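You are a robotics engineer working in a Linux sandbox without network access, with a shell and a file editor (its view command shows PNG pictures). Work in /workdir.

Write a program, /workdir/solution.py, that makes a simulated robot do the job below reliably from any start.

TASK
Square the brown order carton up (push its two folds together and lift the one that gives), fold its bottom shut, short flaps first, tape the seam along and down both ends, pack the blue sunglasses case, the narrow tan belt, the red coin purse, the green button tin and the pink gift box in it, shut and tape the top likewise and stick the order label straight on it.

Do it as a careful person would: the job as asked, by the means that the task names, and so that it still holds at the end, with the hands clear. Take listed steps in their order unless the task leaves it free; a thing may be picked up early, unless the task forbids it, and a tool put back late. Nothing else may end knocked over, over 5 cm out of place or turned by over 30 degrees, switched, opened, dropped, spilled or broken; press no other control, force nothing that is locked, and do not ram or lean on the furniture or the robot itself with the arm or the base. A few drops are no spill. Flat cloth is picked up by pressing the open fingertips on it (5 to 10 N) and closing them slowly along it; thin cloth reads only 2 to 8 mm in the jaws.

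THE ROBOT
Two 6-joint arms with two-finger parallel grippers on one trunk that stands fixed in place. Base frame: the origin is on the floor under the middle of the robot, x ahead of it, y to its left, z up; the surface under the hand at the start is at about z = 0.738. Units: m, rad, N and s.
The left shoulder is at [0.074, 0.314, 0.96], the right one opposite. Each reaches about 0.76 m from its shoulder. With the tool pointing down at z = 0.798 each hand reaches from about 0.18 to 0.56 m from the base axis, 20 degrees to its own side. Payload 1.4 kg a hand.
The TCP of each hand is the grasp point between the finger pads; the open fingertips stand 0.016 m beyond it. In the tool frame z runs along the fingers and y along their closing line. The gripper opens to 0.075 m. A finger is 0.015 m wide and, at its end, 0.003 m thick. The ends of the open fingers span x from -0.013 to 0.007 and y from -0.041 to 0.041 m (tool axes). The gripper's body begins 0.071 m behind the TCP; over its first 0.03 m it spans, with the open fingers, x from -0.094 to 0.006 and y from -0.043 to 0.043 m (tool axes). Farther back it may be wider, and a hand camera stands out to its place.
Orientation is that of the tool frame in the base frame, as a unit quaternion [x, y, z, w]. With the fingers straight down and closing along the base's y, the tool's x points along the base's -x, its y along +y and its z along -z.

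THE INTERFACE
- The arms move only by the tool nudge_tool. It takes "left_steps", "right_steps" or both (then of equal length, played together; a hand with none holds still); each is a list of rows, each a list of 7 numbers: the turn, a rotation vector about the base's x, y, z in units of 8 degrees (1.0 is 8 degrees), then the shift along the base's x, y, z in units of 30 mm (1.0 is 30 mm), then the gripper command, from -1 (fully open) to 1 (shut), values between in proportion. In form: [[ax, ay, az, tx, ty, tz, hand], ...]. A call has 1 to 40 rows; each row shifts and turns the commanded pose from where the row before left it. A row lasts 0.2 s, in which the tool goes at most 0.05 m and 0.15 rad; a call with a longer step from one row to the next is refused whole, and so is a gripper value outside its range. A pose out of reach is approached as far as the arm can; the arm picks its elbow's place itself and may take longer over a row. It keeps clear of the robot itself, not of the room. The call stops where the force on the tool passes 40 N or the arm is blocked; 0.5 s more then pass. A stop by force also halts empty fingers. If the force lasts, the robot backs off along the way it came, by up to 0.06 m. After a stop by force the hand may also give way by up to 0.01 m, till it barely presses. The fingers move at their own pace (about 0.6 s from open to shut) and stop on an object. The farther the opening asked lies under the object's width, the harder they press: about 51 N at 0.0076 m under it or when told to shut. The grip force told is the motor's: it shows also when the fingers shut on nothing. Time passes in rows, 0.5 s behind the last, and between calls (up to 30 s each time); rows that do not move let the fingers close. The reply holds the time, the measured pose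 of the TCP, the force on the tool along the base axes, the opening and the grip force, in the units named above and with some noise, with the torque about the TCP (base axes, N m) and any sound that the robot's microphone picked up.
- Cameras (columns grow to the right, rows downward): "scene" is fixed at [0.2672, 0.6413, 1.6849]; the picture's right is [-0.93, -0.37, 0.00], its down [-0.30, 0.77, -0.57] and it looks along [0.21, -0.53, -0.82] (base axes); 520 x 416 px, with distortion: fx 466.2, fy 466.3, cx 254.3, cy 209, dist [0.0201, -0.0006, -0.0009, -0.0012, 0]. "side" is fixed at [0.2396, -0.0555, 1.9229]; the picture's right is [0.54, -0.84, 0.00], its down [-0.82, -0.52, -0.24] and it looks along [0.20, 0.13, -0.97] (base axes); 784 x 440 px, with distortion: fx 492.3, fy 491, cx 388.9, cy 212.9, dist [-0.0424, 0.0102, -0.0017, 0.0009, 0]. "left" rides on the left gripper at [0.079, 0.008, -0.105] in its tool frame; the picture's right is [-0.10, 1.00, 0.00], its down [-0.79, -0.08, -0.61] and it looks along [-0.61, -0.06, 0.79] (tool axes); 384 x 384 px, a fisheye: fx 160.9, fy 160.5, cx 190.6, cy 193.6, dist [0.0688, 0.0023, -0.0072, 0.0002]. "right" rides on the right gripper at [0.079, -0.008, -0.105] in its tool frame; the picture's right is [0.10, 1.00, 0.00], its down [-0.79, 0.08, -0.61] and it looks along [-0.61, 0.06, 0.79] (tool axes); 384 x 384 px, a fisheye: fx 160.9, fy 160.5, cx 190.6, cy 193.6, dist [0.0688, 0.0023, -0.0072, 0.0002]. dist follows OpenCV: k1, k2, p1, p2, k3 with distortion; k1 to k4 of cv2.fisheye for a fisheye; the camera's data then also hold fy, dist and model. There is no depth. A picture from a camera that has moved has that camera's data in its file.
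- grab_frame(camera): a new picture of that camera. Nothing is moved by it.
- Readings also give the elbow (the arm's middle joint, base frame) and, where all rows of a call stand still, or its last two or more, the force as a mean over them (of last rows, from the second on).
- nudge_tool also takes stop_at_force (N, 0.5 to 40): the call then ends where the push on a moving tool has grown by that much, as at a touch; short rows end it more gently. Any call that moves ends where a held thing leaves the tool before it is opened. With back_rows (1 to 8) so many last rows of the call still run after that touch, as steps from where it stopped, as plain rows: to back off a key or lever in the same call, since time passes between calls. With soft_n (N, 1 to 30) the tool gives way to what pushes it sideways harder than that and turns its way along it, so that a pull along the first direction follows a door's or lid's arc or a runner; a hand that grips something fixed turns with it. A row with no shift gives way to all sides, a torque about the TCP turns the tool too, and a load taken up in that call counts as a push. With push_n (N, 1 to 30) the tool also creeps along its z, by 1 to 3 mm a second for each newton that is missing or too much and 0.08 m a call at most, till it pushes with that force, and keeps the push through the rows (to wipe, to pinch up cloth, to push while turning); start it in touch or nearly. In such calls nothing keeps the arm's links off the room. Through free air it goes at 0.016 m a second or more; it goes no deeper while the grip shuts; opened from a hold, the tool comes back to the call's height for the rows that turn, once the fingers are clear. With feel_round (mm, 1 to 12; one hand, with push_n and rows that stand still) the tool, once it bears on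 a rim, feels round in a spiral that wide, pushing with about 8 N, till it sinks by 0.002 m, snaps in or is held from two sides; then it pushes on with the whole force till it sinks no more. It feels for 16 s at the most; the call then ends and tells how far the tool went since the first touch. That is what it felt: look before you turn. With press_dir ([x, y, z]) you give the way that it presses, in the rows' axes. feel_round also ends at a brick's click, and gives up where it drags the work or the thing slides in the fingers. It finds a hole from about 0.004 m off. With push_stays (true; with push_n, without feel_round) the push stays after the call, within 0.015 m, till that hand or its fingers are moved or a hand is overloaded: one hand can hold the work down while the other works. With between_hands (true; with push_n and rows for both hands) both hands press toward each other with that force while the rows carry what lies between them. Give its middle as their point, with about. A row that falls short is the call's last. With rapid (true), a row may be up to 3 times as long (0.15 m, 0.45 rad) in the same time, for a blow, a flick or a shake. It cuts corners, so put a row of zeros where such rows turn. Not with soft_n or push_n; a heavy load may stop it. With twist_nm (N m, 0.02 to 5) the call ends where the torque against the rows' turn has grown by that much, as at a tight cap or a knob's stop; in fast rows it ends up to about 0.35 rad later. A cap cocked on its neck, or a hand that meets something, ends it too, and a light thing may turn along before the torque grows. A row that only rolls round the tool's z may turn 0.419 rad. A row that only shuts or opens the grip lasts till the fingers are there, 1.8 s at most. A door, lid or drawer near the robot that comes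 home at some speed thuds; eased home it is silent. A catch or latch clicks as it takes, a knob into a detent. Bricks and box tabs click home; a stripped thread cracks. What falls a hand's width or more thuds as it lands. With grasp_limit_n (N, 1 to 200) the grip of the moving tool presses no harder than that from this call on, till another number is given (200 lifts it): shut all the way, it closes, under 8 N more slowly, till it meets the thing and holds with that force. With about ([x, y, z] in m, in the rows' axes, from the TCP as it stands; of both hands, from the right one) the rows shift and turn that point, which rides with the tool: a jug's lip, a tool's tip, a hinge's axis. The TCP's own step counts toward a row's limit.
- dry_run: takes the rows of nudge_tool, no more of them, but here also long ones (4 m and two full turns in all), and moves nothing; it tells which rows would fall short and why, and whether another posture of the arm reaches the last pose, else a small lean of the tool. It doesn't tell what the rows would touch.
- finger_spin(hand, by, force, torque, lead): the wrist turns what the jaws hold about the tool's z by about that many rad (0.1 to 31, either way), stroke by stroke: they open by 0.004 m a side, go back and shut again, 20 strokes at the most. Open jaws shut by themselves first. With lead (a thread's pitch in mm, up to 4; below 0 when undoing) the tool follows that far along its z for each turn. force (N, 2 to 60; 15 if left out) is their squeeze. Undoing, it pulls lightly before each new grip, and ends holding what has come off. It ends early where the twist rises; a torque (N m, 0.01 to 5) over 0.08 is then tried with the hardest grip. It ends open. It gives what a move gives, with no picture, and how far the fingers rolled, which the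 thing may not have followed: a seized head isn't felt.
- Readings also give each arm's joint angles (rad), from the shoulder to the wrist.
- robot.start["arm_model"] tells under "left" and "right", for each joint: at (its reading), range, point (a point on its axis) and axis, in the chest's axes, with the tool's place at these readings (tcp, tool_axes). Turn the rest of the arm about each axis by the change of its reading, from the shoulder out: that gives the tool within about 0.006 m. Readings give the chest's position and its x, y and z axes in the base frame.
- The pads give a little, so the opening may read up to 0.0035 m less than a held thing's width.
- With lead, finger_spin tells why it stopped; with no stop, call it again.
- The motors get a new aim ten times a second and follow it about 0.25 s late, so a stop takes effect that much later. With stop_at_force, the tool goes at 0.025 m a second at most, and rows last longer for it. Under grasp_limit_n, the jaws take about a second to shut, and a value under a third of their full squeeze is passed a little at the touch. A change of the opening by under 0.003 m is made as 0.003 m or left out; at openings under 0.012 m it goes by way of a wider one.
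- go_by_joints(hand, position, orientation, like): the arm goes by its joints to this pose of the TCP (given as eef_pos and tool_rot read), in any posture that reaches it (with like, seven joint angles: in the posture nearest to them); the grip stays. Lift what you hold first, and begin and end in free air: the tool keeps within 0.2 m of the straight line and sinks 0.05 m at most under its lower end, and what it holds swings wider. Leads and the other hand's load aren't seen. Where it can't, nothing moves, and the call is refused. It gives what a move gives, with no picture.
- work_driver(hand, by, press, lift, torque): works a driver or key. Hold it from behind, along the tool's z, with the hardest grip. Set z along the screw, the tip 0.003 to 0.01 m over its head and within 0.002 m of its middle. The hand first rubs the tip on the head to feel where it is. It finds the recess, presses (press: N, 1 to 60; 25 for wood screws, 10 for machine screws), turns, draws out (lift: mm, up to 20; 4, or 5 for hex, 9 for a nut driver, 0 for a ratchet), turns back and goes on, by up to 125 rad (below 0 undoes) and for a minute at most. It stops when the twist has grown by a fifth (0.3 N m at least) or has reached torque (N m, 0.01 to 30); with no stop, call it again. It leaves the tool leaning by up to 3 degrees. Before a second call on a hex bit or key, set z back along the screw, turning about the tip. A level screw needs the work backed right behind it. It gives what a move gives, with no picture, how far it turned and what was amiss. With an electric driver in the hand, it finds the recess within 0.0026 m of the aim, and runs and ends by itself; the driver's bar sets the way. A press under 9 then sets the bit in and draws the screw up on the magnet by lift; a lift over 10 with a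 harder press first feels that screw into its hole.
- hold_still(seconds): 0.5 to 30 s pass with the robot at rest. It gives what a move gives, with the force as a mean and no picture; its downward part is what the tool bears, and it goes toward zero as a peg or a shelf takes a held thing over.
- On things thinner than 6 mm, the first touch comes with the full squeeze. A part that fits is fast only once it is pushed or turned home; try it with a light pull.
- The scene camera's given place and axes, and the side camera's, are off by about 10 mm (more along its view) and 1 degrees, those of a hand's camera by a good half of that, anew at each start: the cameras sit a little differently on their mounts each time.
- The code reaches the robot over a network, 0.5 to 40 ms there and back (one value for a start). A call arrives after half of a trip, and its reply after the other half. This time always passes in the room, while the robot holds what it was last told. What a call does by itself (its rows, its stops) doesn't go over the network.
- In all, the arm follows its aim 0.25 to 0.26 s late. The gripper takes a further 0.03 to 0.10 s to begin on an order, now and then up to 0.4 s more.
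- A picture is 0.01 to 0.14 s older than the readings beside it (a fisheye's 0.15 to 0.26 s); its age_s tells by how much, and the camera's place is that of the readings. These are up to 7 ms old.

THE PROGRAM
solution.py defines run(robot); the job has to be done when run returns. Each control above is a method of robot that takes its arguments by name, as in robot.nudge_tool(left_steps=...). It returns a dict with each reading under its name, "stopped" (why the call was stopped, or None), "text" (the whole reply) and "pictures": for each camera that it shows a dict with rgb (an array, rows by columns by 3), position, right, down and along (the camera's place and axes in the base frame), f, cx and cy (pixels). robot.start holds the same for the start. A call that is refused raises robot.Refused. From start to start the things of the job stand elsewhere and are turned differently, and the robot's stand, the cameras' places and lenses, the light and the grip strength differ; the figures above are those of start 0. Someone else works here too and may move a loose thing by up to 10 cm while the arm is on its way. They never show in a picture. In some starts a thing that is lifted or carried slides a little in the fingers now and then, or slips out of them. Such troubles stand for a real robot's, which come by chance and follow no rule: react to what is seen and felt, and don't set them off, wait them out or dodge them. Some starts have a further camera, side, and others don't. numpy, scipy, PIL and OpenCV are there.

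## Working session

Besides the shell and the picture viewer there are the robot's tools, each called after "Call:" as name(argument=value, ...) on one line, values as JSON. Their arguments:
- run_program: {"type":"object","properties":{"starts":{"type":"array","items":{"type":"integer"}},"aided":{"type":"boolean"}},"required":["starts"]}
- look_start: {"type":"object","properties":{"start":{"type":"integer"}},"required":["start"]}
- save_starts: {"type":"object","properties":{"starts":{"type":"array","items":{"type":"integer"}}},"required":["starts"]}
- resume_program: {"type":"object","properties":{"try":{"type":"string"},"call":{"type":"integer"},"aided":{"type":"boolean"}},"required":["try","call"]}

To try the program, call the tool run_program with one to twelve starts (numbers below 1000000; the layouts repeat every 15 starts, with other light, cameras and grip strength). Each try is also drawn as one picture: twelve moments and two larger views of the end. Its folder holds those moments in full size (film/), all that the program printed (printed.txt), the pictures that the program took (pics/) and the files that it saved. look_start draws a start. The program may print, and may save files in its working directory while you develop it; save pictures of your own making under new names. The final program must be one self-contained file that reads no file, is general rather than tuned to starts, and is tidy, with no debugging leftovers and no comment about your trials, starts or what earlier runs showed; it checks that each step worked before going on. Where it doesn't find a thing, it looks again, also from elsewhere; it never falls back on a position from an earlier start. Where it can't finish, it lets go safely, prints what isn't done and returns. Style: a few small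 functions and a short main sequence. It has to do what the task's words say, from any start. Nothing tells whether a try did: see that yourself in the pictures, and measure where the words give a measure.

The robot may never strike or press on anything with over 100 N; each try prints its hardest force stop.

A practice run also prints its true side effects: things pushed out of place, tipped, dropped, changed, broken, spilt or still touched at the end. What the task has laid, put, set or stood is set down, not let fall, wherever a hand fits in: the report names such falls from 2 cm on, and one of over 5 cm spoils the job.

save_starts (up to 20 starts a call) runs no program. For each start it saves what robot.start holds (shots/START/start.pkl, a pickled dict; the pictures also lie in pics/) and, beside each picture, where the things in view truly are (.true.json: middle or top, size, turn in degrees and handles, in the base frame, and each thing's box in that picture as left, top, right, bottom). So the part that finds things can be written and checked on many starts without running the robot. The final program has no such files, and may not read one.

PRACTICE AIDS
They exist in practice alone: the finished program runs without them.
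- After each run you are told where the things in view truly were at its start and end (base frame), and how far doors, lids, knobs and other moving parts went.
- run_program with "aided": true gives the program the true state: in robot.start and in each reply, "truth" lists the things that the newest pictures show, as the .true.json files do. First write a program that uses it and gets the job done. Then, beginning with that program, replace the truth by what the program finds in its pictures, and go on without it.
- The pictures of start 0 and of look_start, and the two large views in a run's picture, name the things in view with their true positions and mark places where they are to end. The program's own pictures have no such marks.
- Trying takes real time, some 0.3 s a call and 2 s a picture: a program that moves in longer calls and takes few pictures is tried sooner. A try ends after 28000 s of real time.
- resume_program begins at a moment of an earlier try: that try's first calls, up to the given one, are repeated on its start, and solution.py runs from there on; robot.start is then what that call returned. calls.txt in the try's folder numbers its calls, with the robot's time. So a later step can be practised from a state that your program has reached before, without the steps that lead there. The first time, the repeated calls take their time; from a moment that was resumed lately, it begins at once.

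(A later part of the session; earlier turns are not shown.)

View /workdir/tmp/a.png

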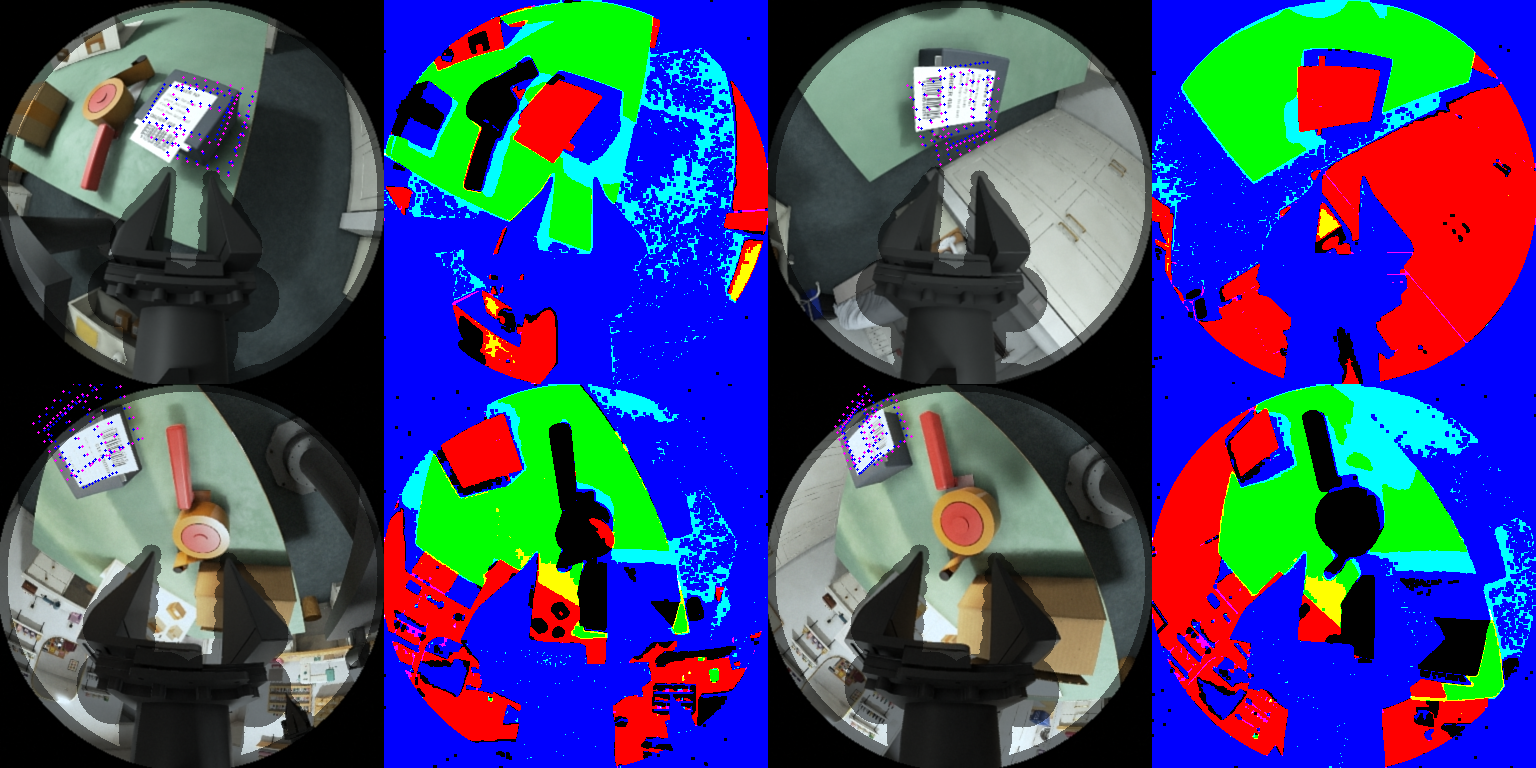

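```bash
cd /workdir && wc -l src/*.py && cat src/10_geometry.py src/20_camera.py src/25_things.py
```

```text
  219 src/10_geometry.py
  147 src/20_camera.py
  235 src/25_things.py
  211 src/30_rig.py
   72 src/40_find.py
   60 src/45_grasp.py
  237 src/50_carton.py
   75 src/55_fold.py
  178 src/60_tape.py
  127 src/70_pack.py
   61 src/80_label.py
   31 src/90_main.py
 1653 total
"""Sets up the order carton, packs it, tapes it and labels it, with two arms and their cameras.

Poses are 4 x 4 matrices in the base frame. Lengths are in metres; angles that are written out
are in degrees, joint angles in radians.
"""
import collections
import contextlib
import functools
import itertools

import cv2
import numpy as np
from scipy import ndimage, sparse
from scipy.spatial import ConvexHull
from scipy.spatial.transform import Rotation

LEFT, RIGHT = HANDS = ("left", "right")
SIDE, OTHER = {LEFT: 1.0, RIGHT: -1.0}, {LEFT: RIGHT, RIGHT: LEFT}
X, Y, Z = np.eye(3)
RANDOM = np.random.default_rng(0)


class Trouble(Exception):
    """A step has not worked."""


# ---------------------------------------------------------------- poses

def dot(a, b):
    return (a * b).sum(-1)


def norm(v):
    return np.linalg.norm(v, axis=-1)


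def unit(v):
    v = np.asarray(v, float)
    return v / (norm(v)[..., None] + 1e-12)


def frame(origin, axes=np.eye(3)):
    pose = np.zeros(np.broadcast_shapes(np.shape(origin)[:-1], np.shape(axes)[:-2]) + (4, 4))
    pose[..., :3, :3], pose[..., :3, 3], pose[..., 3, 3] = axes, origin, 1
    return pose


def shift(x=0.0, y=0.0, z=0.0):
    return frame(np.stack(np.broadcast_arrays(x, y, z), -1))


def twist(vector):
    """The pose that is shifted by the first three numbers and turned by the last three."""
    return frame(vector[..., :3], Rotation.from_rotvec(vector[..., 3:]).as_matrix())


def turn(axis, degrees):
    cross, angle = np.cross(np.eye(3), unit(axis)), np.radians(degrees)[..., None, None]
    return frame(0 * X, np.eye(3) + np.sin(angle) * cross + (1 - np.cos(angle)) * (cross @ cross))


def pointing(origin, along, across):
    """The pose whose z runs along `along` and whose y lies nearest to `across`."""
    z = unit(along)
    x = unit(np.cross(across, z))
    return frame(origin, np.stack([x, np.cross(z, x), z], -1))


def inverse(pose):
    return np.linalg.inv(pose)


def place(pose):
    return pose[..., :3, 3]


def heading(pose):
    return np.degrees(np.arctan2(pose[1, 0], pose[0, 0]))


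def apply(pose, points):
    origin = place(pose) if pose.ndim == 2 else place(pose)[..., None, :]
    return np.asarray(points, float) @ pose[..., :3, :3].swapaxes(-1, -2) + origin


def difference(start, end):
    """The shift and the rotation vector, in base axes, that lead from one pose to another."""
    spin = Rotation.from_matrix(end[..., :3, :3] @ start[..., :3, :3].swapaxes(-1, -2))
    return np.concatenate([place(end) - place(start), spin.as_rotvec()], -1)


def effort(start, end):
    """How far apart poses are, a radian counting as 0.15 m."""
    step = difference(start, end)
    return norm(step[..., :3]) + 0.15 * norm(step[..., 3:])


def blend(start, end, count):
    """So many even steps from one pose to another."""
    steps = twist(difference(start, end) * np.arange(1, count + 1)[:, None] / count)
    return frame(place(start) + place(steps), steps[:, :3, :3] @ start[:3, :3])


def search(cost, usual, spread, rounds=500):
    """The values within a spread of the usual ones that cost least; straying costs a little."""
    best, least = np.zeros(len(usual)), cost(*usual)
    for scale in np.geomspace(1, 0.03, rounds):
        trial = np.clip(best + scale * RANDOM.normal(size=len(best)), -1, 1)
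        price = cost(*(usual + trial * spread)) + 0.002 * trial @ trial
        if price < least:
            best, least = trial, price
    return usual + best * spread


# ---------------------------------------------------------------- the arm

LOW = np.array([-2.583, -1.536, 0.035, -1.536, 0.035, -2.059])
HIGH = np.array([3.019, 2.059, 3.054, 1.536, 3.107, 2.059])
UPPER_ARM, FOREARM, ELBOW_KINK, WRIST, HAND, CRANK = 0.264, 0.2522, 0.2402, 0.0739, 0.1663, 0.044
STIFFNESS = np.array([295.0, 270.0, 270.0, 15.5, 13.0, 10.5])
WIDE = 0.075
FINGERTIP = shift(-0.003, 0, 0.016)


def arm_base(hand):
    return np.array([0.06, 0.3 * SIDE[hand], 0.96])


def arm_plane(bearing):
    outward = np.stack([np.cos(bearing), np.sin(bearing), 0 * bearing], -1)
    return outward, np.cross(Z, outward)


def mix(angle, first, second):
    return np.cos(angle)[..., None] * first + np.sin(angle)[..., None] * second


def arm_links(hand, joints):
    """The places of shoulder, elbow, both wrist joints and the wrist motor; the tool's pose."""
    q, side = np.moveaxis(np.asarray(joints, float), -1, 0), SIDE[hand]
    outward, normal = arm_plane(-side * q[0])
    pitch = q[1] + q[2] + q[3]
    shoulder = arm_base(hand) + 0.02 * outward
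    elbow = shoulder + UPPER_ARM * mix(q[1], Z, outward)
    bend = elbow + FOREARM * mix(q[1] + q[2] - ELBOW_KINK, Z, outward)
    wrist = bend + WRIST * mix(pitch, Z, outward)
    z = mix(side * (q[4] - np.pi / 2), mix(pitch, Z, outward), normal)
    unrolled = mix(pitch, outward, -Z)
    x = mix(-side * q[5], unrolled, np.cross(z, unrolled))
    tool = frame(wrist + HAND * z + CRANK * x, np.stack([x, np.cross(z, x), z], -1))
    return shoulder, elbow, bend, wrist, wrist - 0.05 * unrolled, tool


def tool_pose(hand, joints):
    return arm_links(hand, joints)[-1]


def solve_arm(hand, pose):
    """The joint angles for tool poses, and the room to the nearest limit (below 0: too far)."""
    side, x, z = SIDE[hand], pose[..., :3, 0], pose[..., :3, 2]
    wrist = place(pose) - HAND * z - CRANK * x - arm_base(hand)
    bearing = np.arctan2(wrist[..., 1], wrist[..., 0])
    outward, normal = arm_plane(bearing)
    pitch = (np.arctan2(dot(z, outward), z[..., 2]) + 0.5) % (2 * np.pi) - 0.5
    far = dot(wrist, outward) - 0.02 - WRIST * np.sin(pitch)
    high = wrist[..., 2] - WRIST * np.cos(pitch)
    stretch = (far ** 2 + high ** 2 - UPPER_ARM ** 2 - FOREARM ** 2) / (2 * UPPER_ARM * FOREARM)
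    bend = np.arccos(np.clip(stretch, -1, 1))
    lean = np.arctan2(far, high) - np.arctan2(FOREARM * np.sin(bend),
                                              UPPER_ARM + FOREARM * np.cos(bend))
    unrolled = mix(pitch, outward, -Z)
    roll = np.arctan2(dot(x, np.cross(z, unrolled)), dot(x, unrolled))
    swing = np.arcsin(np.clip(dot(z, normal), -1, 1))
    joints = np.stack([-side * bearing, lean, bend + ELBOW_KINK, pitch - lean - bend - ELBOW_KINK,
                       np.pi / 2 + side * swing, -side * roll], -1)
    room = np.minimum(joints - LOW, HIGH - joints).min(-1)
    return joints, np.minimum(room, 2 * (0.98 - stretch))


def joint_rates(hand, joints, point=FINGERTIP):
    """How a frame that rides on the tool shifts and turns with each joint."""
    return difference(tool_pose(hand, joints) @ point,
                      tool_pose(hand, joints + 1e-5 * np.eye(6)) @ point) / 1e-5


def bearing_on(hand, pose, force, point=FINGERTIP):
    """The pose to ask for, so that the soft arm stands at `pose` and pushes with `force`."""
    joints = solve_arm(hand, pose)[0]
    give = joint_rates(hand, joints, point)[:, :3] @ force / STIFFNESS
    return tool_pose(hand, joints + give) @ inverse(tool_pose(hand, joints)) @ pose


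def beads(start, end, count):
    """Balls (x, y, z, radius) in a line."""
    return np.linspace(start, end, count)


def hand_balls(gap):
    """Balls that fill a hand, in its tool frame."""
    finger = np.vstack([beads((0.004, 0.002, 0.013, 0.003), (-0.006, 0.012, -0.05, 0.013), 6),
                        beads((-0.01, 0.002, 0.013, 0.003), (-0.06, 0.012, -0.05, 0.013), 6)])
    finger[:, 1] += gap / 2
    rails = [beads((x, -0.032, -0.083, 0.013), (x, 0.032, -0.083, 0.013), 4)
             for x in (-0.082, -0.006)]
    return np.vstack([finger, finger * [1, -1, 1, 1], *rails,
                      beads((-CRANK, 0, -0.1, 0.033), (-CRANK, 0, -0.16, 0.033), 3),
                      beads((0, 0, -0.14, 0.012), (0.06, 0, -0.13, 0.012), 4),
                      [(0.086, 0, -0.118, 0.026)]])


def arm_balls(hand, joints, in_hand):
    """The middles and radii of balls that fill an arm; `in_hand` are those on its tool."""
    *links, tool = arm_links(hand, joints)
    stations = np.r_[np.linspace(0.25, 2, 10), 3, 4]
    weights = np.array([np.interp(stations, range(5), row) for row in np.eye(5)]).T
    middles = np.concatenate([weights @ np.stack(links, -2), apply(tool, in_hand[:, :3])], -2)
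    return middles, np.r_[weights @ [0.045, 0.065, 0.043, 0.036, 0.04], in_hand[:, 3]]


# ---------------------------------------------------------------- the hand cameras

TIP_CORNERS = np.array([[0.007, -0.0387, 0.014], [0.007, 0.0387, 0.014]])
JOINT_PLAY = np.radians([0.3, 0.3, 0.3, 0.35, 0.4, 0.5])


class View:
    """A picture of a hand's fisheye camera, with the best known pose of that camera."""

    def __init__(self, hand, picture, joints):
        self.hand, self.joints, self.rgb = hand, joints, picture["rgb"]
        self.focal = np.array([picture["f"], picture["fy"]])
        self.centre = np.array([picture["cx"], picture["cy"]])
        self.angles = np.linspace(0, 1.6, 400)
        self.radii = self.angles * np.polyval([*picture["dist"][::-1], 1], self.angles ** 2)
        self.pose = pointing(picture["position"], picture["along"], picture["down"])
        self.mount = inverse(tool_pose(hand, joints)) @ self.pose
        half = len(self.rgb) // 2
        self.clear = cv2.circle(np.zeros(self.rgb.shape[:2], np.uint8), (half, half), half - 7, 1, -1)

    @property
    def tool(self):
        return self.pose @ inverse(self.mount)

    def pixels(self, points):
        local = apply(inverse(self.pose), points)
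        angle = np.arctan2(norm(local[..., :2]), local[..., 2])
        radius = np.interp(angle, self.angles, self.radii)
        return unit(local[..., :2]) * radius[..., None] * self.focal + self.centre

    def bearings(self, pixels):
        """The unit rays through pixels, in the camera's axes."""
        flat = (pixels - self.centre) / self.focal
        angle = np.interp(norm(flat), self.radii, self.angles)[..., None]
        return np.concatenate([unit(flat) * np.sin(angle), np.cos(angle)], -1)

    def cover(self, middles, radii):
        """Leaves out the pixels that balls may hide."""
        offsets = middles - place(self.pose)
        sizes = self.focal[0] * np.arcsin(np.minimum(1, (radii + 0.004) / norm(offsets)))
        ahead = offsets @ self.pose[:3, 2] > 0.02
        for spot, size in zip(self.pixels(middles[ahead]), sizes[ahead]):
            cv2.circle(self.clear, spot.round().astype(int).tolist(), int(1.2 * size), 0, -1)

    def find_features(self):
        grey = cv2.cvtColor(self.rgb, cv2.COLOR_RGB2GRAY)
        finder = cv2.SIFT_create(1200, contrastThreshold=0.015)
        spots, looks = finder.detectAndCompute(grey, self.clear)
        if len(spots) < 2:
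            self.rays, self.looks = np.tile(Z, (2, 1)), np.zeros((2, 128), np.float32)
            return
        self.rays = self.bearings(np.array([spot.pt for spot in spots]) - 0.25)
        self.looks = np.sqrt(looks / looks.sum(1, keepdims=True))


def match_features(views):
    """For every feature that a pair of views shares: both view numbers and both rays."""
    found = []
    for view in views:
        view.find_features()
    for i, j in itertools.combinations(range(len(views)), 2):
        if norm(place(views[i].pose) - place(views[j].pose)) < 0.04:
            continue
        alike = views[i].looks @ views[j].looks.T
        best = alike.argmax(1)
        second, first = np.partition(alike, -2, axis=1)[:, -2:].T
        good = (1 - first < 0.6 * (1 - second)) & (alike.argmax(0)[best] == np.arange(len(best)))
        found.append((np.full(good.sum(), i), np.full(good.sum(), j),
                      views[i].rays[good], views[j].rays[best[good]]))
    return [np.concatenate(column) for column in zip(*found)]


def ray_misses(poses, matches):
    """By what angle each matched pair of rays fails to meet, and its slopes over both poses."""
    i, j, ray_i, ray_j = matches
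    a, b = dot(poses[i, :3, :3], ray_i[:, None]), dot(poses[j, :3, :3], ray_j[:, None])
    base = place(poses)[j] - place(poses)[i]
    off_a, off_b = (base - ray * dot(ray, base)[:, None] for ray in (a, b))
    scale = np.hypot(norm(off_a), norm(off_b))[:, None]
    miss = dot(base, np.cross(a, b) / scale)
    moved = np.cross(a, b) - miss[:, None] * (off_a + off_b) / scale
    slopes = np.hstack([-moved, np.cross(a, np.cross(b, base)),
                        moved, np.cross(b, np.cross(base, a))]) / scale
    columns = np.hstack([6 * k[:, None] + np.arange(6) for k in (i, j)])
    return miss, sparse.csr_matrix((slopes.ravel(), columns.ravel(), 12 * np.arange(len(i) + 1)),
                                   shape=(len(i), 6 * len(poses)))


def adjust(poses_of, spread, matches, coarsest):
    """The likeliest values (of the given spread) whose camera poses make matched rays meet."""
    values, nudges = np.zeros(len(spread)), 1e-5 * np.eye(len(spread))
    for tolerance in [*np.geomspace(coarsest, 0.002, 10), *[0.002] * 6]:
        poses = poses_of(values)
        miss, slopes = ray_misses(poses, matches)
        weight = 1 / (1 + (miss / tolerance) ** 2) / (2 * tolerance)
        slopes = sparse.diags(weight) @ slopes
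        chain = np.array([difference(poses, poses_of(values + d)).ravel() for d in nudges]) / 1e-5
        values -= np.linalg.solve(chain @ (slopes.T @ slopes) @ chain.T + np.diag(spread ** -2),
                                  chain @ (slopes.T @ (miss * weight)) + values / spread ** 2)
    return values, int((abs(miss) < 0.004).sum())


def find_mount(views):
    """Where the camera sits on the hand, from the open fingertips that all its pictures share."""
    view, zoom = views[0], 4
    grey = np.percentile([cv2.cvtColor(v.rgb, cv2.COLOR_RGB2GRAY) for v in views], 60, axis=0)
    grey = cv2.resize(grey, None, fx=zoom, fy=zoom, interpolation=cv2.INTER_CUBIC)
    tips = []
    for u, v in (view.pixels(apply(view.tool, TIP_CORNERS)) * zoom).astype(int) - 110:
        patch = grey[v:v + 260, u:u + 220]
        dark = patch < (np.percentile(patch, 2) + np.percentile(patch, 60)) / 2
        blobs, _ = ndimage.label(dark)
        rows, columns = np.nonzero(blobs == np.bincount(blobs[dark]).argmax())
        tips.append([u + columns[rows < rows.min() + 6].mean(), v + rows.min() - 0.5])
    rays = view.bearings((np.array(tips) + 0.5) / zoom - 0.5) @ view.mount[:3, :3].T
    rays /= np.hypot(rays[:, 0], rays[:, 2])[:, None]
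    seen = rays * np.ptp(TIP_CORNERS[:, 1]) / np.ptp(rays[:, 1])
    return frame((TIP_CORNERS - seen).mean(0), view.mount[:3, :3])


def calibrate(views):
    """Puts the views in their true poses; returns each arm's joint offsets and camera mount."""
    own = {hand: [v for v in views if v.hand == hand] for hand in HANDS}
    views = own[LEFT] + own[RIGHT]
    seat = {hand: find_mount(own[hand]) for hand in HANDS}
    pivot = frame(TIP_CORNERS.mean(0))

    def unpack(values):
        for hand, rows in zip(HANDS, values.reshape(2, -1, 6)):
            mount = pivot @ twist(rows[1]) @ inverse(pivot) @ seat[hand]
            joints = np.array([v.joints for v in own[hand]]) + rows[0] + rows[2:]
            yield rows[0], mount, tool_pose(hand, joints) @ mount

    spread = np.tile(np.r_[[0.03] * 6, [0.0005] * 3, [0.008] * 3,
                           np.tile(JOINT_PLAY, len(own[LEFT]))], 2)
    matches = match_features(views)
    values, support = adjust(lambda v: np.vstack([poses for _, _, poses in unpack(v)]),
                             spread, matches, 0.06)
    if support < 500:
        raise Trouble("the cameras see too little to find their true places")
    offsets, mounts = {}, {}
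    for hand, (offsets[hand], mounts[hand], poses) in zip(HANDS, unpack(values)):
        for view, view.pose in zip(own[hand], poses):
            view.mount = mounts[hand]
    return offsets, mounts


# ---------------------------------------------------------------- what things look like

# Hue (degrees), saturation and brightness, each from and to, once the table has its usual green.
COLOURS = {"table": (85, 175, 0.09, 0.35, 0.15, 1), "card": (15, 72, 0.2, 1, 0.1, 1),
           "white": (0, 360, 0, 0.12, 0.52, 1), "dark": (0, 360, 0, 0.5, 0, 0.48),
           "red": (340, 378, 0.3, 1, 0.12, 1), "amber": (18, 62, 0.45, 1, 0.15, 1),
           "tan": (10, 45, 0.33, 1, 0.15, 1), "green": (80, 160, 0.25, 1, 0.12, 1),
           "blue": (195, 255, 0.22, 1, 0.08, 1), "pink": (290, 374, 0.07, 0.55, 0.2, 1)}
TABLE_GREEN = (0.59, 0.71, 0.61)

LENGTH, WIDTH, WALL, FLAP, CARD, SLIT = 0.24, 0.17, 0.102, 0.085, 0.003, 0.006
TOP, END = shift(z=(WALL + CARD) / 2), LENGTH / 2 + CARD
OPEN, AJAR, SHUT = (0, 0), (90, 54), (90, 90)
TRAY, TRAY_FLOOR, FEEDER_HEIGHT, LABEL = (0.21, 0.28), 0.004, 0.075, np.array([0.114, 0.076])
GUN_HEIGHT, HANDLE_Y = 0.029, -0.015
ROLL, ROLLER, ROLLER_RADIUS = shift(0.04, 0.011), shift(0.143, -0.047), 0.012
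# Colour, plan (two sides or a diameter), height and the radius of the edges.
GOODS = {"sunglasses case": ("blue", (0.135, 0.048), 0.034, 0.015),
         "belt": ("tan", (0.056,), 0.028, 0.003), "coin purse": ("red", (0.072, 0.046), 0.024, 0.009),
         "button tin": ("green", (0.051,), 0.023, 0.003),
         "gift box": ("pink", (0.048, 0.048), 0.026, 0.002)}

# Blocks are (pose, size). Marks are (colour, weight, points), a weight below 0 for "not this";
# marks on edges also have the normals of both faces, and count only where they are the outline.
Shape = collections.namedtuple("Shape", "blocks marks")


class Thing:
    """Something on the table, where it was last seen or put."""

    def __init__(self, shape, pose):
        self.shape, self.pose, self.home = shape, pose, None
        self.views, self.score, self.skew = [], 0.0, 0.0

    def blocks(self):
        return [(self.pose @ pose, size) for pose, size in self.shape.blocks]

    def edges(self):
        return edge_points(self.shape.blocks, 4)


def edge_points(blocks, count):
    return np.vstack([apply(pose, outline(size[:2], -size[2] / 2, size[2] / 2, count=count))
                      for pose, size in blocks])


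def distances(points, blocks):
    """How far each point lies outside the nearest of the blocks."""
    nearest = np.ones(points.shape[:-1])
    for pose, size in blocks:
        beyond = abs((points - place(pose)) @ pose[:3, :3]) - np.array(size) / 2
        nearest = np.minimum(nearest, norm(np.maximum(beyond, 0)) + np.minimum(beyond.max(-1), 0))
    return nearest


def outline(plan, *heights, grown=0.0, count=6):
    """Points round a rectangle or a circle at each of the heights."""
    side = np.column_stack([np.linspace(-1, 1, count, endpoint=False), -np.ones(count)])
    ring = np.vstack([side, -side, side[:, ::-1] * [-1, 1], side[:, ::-1] * [1, -1]])
    ring = (unit(ring) if len(plan) == 1 else ring) * (np.array(plan) / 2 + grown)
    return np.vstack([np.insert(ring, 2, z, axis=1) for z in heights])


def contour_marks(colour, blocks):
    """Marks just within and just beyond the outer edges of blocks."""
    hull = ConvexHull(edge_points(blocks, 1))
    normals, found = hull.equations[:, :3], []
    for (face, corner), neighbour in np.ndenumerate(hull.neighbors):
        if face < neighbour and normals[face] @ normals[neighbour] < 0.95:
            a, b = hull.points[np.delete(hull.simplices[face], corner)]
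            found += [(point, normals[face], normals[neighbour])
                      for point in np.linspace(a, b, 2 + int(norm(b - a) / 0.04))[1:-1]
                      if distances(point, blocks) < 0.005]
    points, *faces = np.swapaxes(found, 0, 1)
    return [(colour, weight, points + beyond * unit(sum(faces)), *faces)
            for weight, beyond in ((1, -0.005), (-1, 0.003))]


def flat_shape():
    plan = (WALL + 2 * FLAP, LENGTH + WIDTH)
    return Shape([(shift(z=CARD), (*plan, 2 * CARD))],
                 [("card", 1, outline(plan, CARD, grown=-0.003, count=10)),
                  ("card", -1, outline(plan, CARD, grown=0.012))])


def carton_shape(lower=OPEN, upper=OPEN):
    """Walls and flaps about the middle, x along the seam; each end's short and long flap angle."""
    short_sides, long_sides = plates = [], []
    for quarter in range(4):
        long = quarter % 2
        across, along = (WIDTH, LENGTH) if long else (LENGTH, WIDTH)
        wall = turn(Z, 90 * quarter) @ shift((across + CARD) / 2) @ turn(Y, -90)
        plates[long].append((wall, (WALL, along + CARD, CARD)))
        for end, angles in ((1, upper), (-1, lower)):
            hinge = shift(end * (WALL / 2 - 0.005 * (not long))) @ turn(Y, -end * angles[long])
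            plates[long].append((wall @ hinge @ shift(end * FLAP / 2), (FLAP, along - SLIT, CARD)))
    return Shape(short_sides + long_sides,
                 contour_marks("card", short_sides) + contour_marks("card", long_sides))


def good_shape(colour, plan, height, radius):
    sides = outline(plan, max(radius, 0.4 * height), height - radius, grown=-0.003)
    step = np.arange(len(sides)) % 6
    return Shape([(shift(z=height / 2), (plan[0], plan[-1], height))],
                 [(colour, 2, sides[(step != 3) & ((step > 0) | (radius < 0.005))]),
                  (colour, -1, outline(plan, 0.6 * height, grown=0.007 + height / 2 - radius))])


def gun_shape():
    """The tape gun on its side, x from the handle to the head."""
    handle = shift(-0.082, HANDLE_Y)
    return Shape([(handle, (0.131, 0.022, 0.03)), (ROLL, (0.1, 0.1, 0.056)),
                  (shift(0.122, -0.025), (0.064, 0.075, 0.056))],
                 [("red", 1, apply(handle, outline((0.131, 0.022), -0.01, 0.01, grown=-0.002))),
                  ("red", 1, apply(ROLL, outline((0.068,), 0.028))),
                  ("amber", 1, apply(ROLL, outline((0.098,), 0.026)))])


def label_shape(pose=np.eye(4)):
    return Shape([(pose, (*LABEL, 0))],
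                 [("white", weight, apply(pose, outline(LABEL, 0, grown=-0.003 * weight, count=10)))
                  for weight in (1, -1)])


def feeder_shape():
    """The feeder about its label's middle, x from the label's free end inward."""
    body, plan = shift(0.026), (0.118, 0.12)
    margin = outline(LABEL, 0, grown=0.003, count=10)
    return Shape([(body @ shift(z=-FEEDER_HEIGHT / 2), (*plan, FEEDER_HEIGHT))],
                 [("white", 2, outline(LABEL, 0, grown=-0.003, count=10)),
                  ("white", -1, margin[margin[:, 0] > -0.025]),
                  ("table", -1, apply(body, outline(plan, 0, -0.07, grown=-0.004))),
                  ("dark", 1, apply(body, outline(plan, -0.01, -0.06, grown=-0.006)))])


def tray_shape(laden=True):
    return Shape([(shift(z=0.006), (*TRAY, 0.012))] + laden * [(shift(z=0.02), (0.18, 0.25, 0.036))],
                 [("table", -1, outline(TRAY, 0.008, grown=-0.003)),
                  ("card", -1, outline(TRAY, 0.008, grown=-0.015)),
                  ("table", 1, outline(TRAY, 0.006, grown=0.012))])


def board_shape():
    """The instruction board about the middle of its foot; it leans back along x."""
    face, plan = turn(Y, -70) @ shift(0.21), (0.42, 0.42)
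    foot = np.linspace((0, -0.2, 0), (0, 0.2, 0), 15)
    beside = outline(plan, 0, grown=0.012, count=14)
    return Shape([(face @ shift(z=-0.04), (0.44, 0.44, 0.08))],
                 [("white", 1, foot + [0.003, 0, 0.008]), ("table", 1, foot - 0.008 * X),
                  ("white", 1, apply(face, outline(plan, 0, grown=-0.006))),
                  ("table", -3, apply(face, outline(plan, 0, grown=-0.03))),
                  ("table", 1, apply(face, beside[abs(beside[:, 0] + 0.14) < 0.06]))])


def table_shape():
    """The table top about the middle of its near edge."""
    edge = np.linspace((0, -0.45, 0), (0, 0.45, 0), 30)
    return Shape([(shift(0.5, 0, -0.2), (1.0, 2.0, 0.4))],
                 [("table", 1, edge + 0.008 * X), ("table", -1, edge - 0.012 * X)])


# ---------------------------------------------------------------- finding things in pictures

def table_colour(views):
    pixels = np.vstack([view.rgb[view.clear > 0][::7] for view in views]).astype(float)
    green = (pixels[:, 1] > 1.05 * pixels[:, [0, 2]].max(1)) & (pixels[:, 1] > 80)
    if green.sum() < 200:
        raise Trouble(f"the {views[0].hand} camera does not show the table")
    return np.median(pixels[green], 0)


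def colour_mask(view, colour):
    balanced = [np.interp(view.rgb[..., c], [0, view.green[c], 255], [0, TABLE_GREEN[c], 1])
                for c in range(3)]
    hsv = cv2.cvtColor(np.dstack(balanced).astype(np.float32), cv2.COLOR_RGB2HSV)
    low, high = COLOURS[colour][::2], COLOURS[colour][1::2]
    hsv[..., 0] = (hsv[..., 0] - low[0]) % 360 + low[0]
    mask = ((hsv >= low) & (hsv <= high)).all(-1).astype(np.float32)
    return cv2.morphologyEx(mask, cv2.MORPH_CLOSE, np.ones((3, 3)))


@functools.lru_cache(120)
def evidence(view, colour, wanted, blur):
    """For each pixel, how much it speaks for (up to 1) or against (down to -1) a mark on it."""
    if blur > 1:
        return cv2.GaussianBlur(evidence(view, colour, wanted, 1), None, blur)
    mask = colour_mask(view, colour)
    wrong = cv2.GaussianBlur(1 - mask if wanted else mask, None, 0.9)
    return (wanted - wrong ** 2) * view.clear


def agreement(views, shape, poses, blur=1):
    """How well the pictures bear out each of the poses: 1 at best."""
    total, seen = 0, 1e-9
    for colour, weight, points, *faces in shape.marks:
        for view in views:
            pixels = view.pixels(apply(poses, points)).astype(np.float32)
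            found = cv2.remap(evidence(view, colour, weight > 0, blur), pixels, None,
                              cv2.INTER_LINEAR)
            in_view = 0.15 + 0.85 * cv2.remap(view.clear, pixels, None, cv2.INTER_NEAREST)
            if faces:
                sight = apply(inverse(poses), place(view.pose)[None]) - points
                counts = dot(sight, faces[0]) * dot(sight, faces[1]) < 0
                found, in_view = found * counts, in_view * counts
            total += abs(weight) * found.mean(-1)
            seen += max(weight, 0) * in_view.mean(-1)
    return total / seen


def vary(poses, spread, count):
    """Poses near the given ones; the spread is that of shift, turn and shear."""
    changes = RANDOM.uniform(-1, 1, (count, 7)) * spread
    poses, steps = poses[np.arange(count) % len(poses)], twist(changes[:, :6])
    shear = np.eye(3) + changes[:, 6, None, None] * np.outer(X, Y)
    return frame(place(poses) + place(steps), steps[:, :3, :3] @ poses[:, :3, :3] @ shear)


def on_table(reach, degrees, height=0.0, shear=0.0):
    """The spread of a thing that stands on a level surface."""
    return np.array([reach, reach, height, 0, 0, np.radians(degrees), shear])


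def fit(views, shape, guess, spread, count=1500):
    """The pose within the spread of a guess that suits the pictures best, and how well."""
    poses = np.vstack([[guess], vary(np.array([guess]), spread, count)])
    step = np.minimum(spread, [0.04, 0.04, 0.02, 0.3, 0.3, 0.4, 0.3])
    for scale in np.geomspace(1, 0.015, 22):
        blur = 6 if scale > 0.6 else 3 if scale > 0.2 else 1
        keep = int(3 + 25 * scale)
        best = poses[np.argsort(-agreement(views, shape, poses, blur))[:keep]]
        poses = np.vstack([best, vary(best, scale * step, 40 + 5 * keep)])
        poses = poses[(abs(place(poses) - place(guess)) <= spread[:3] + 1e-6).all(1)]
    return best[0], agreement(views, shape, best[:1])[0]
```

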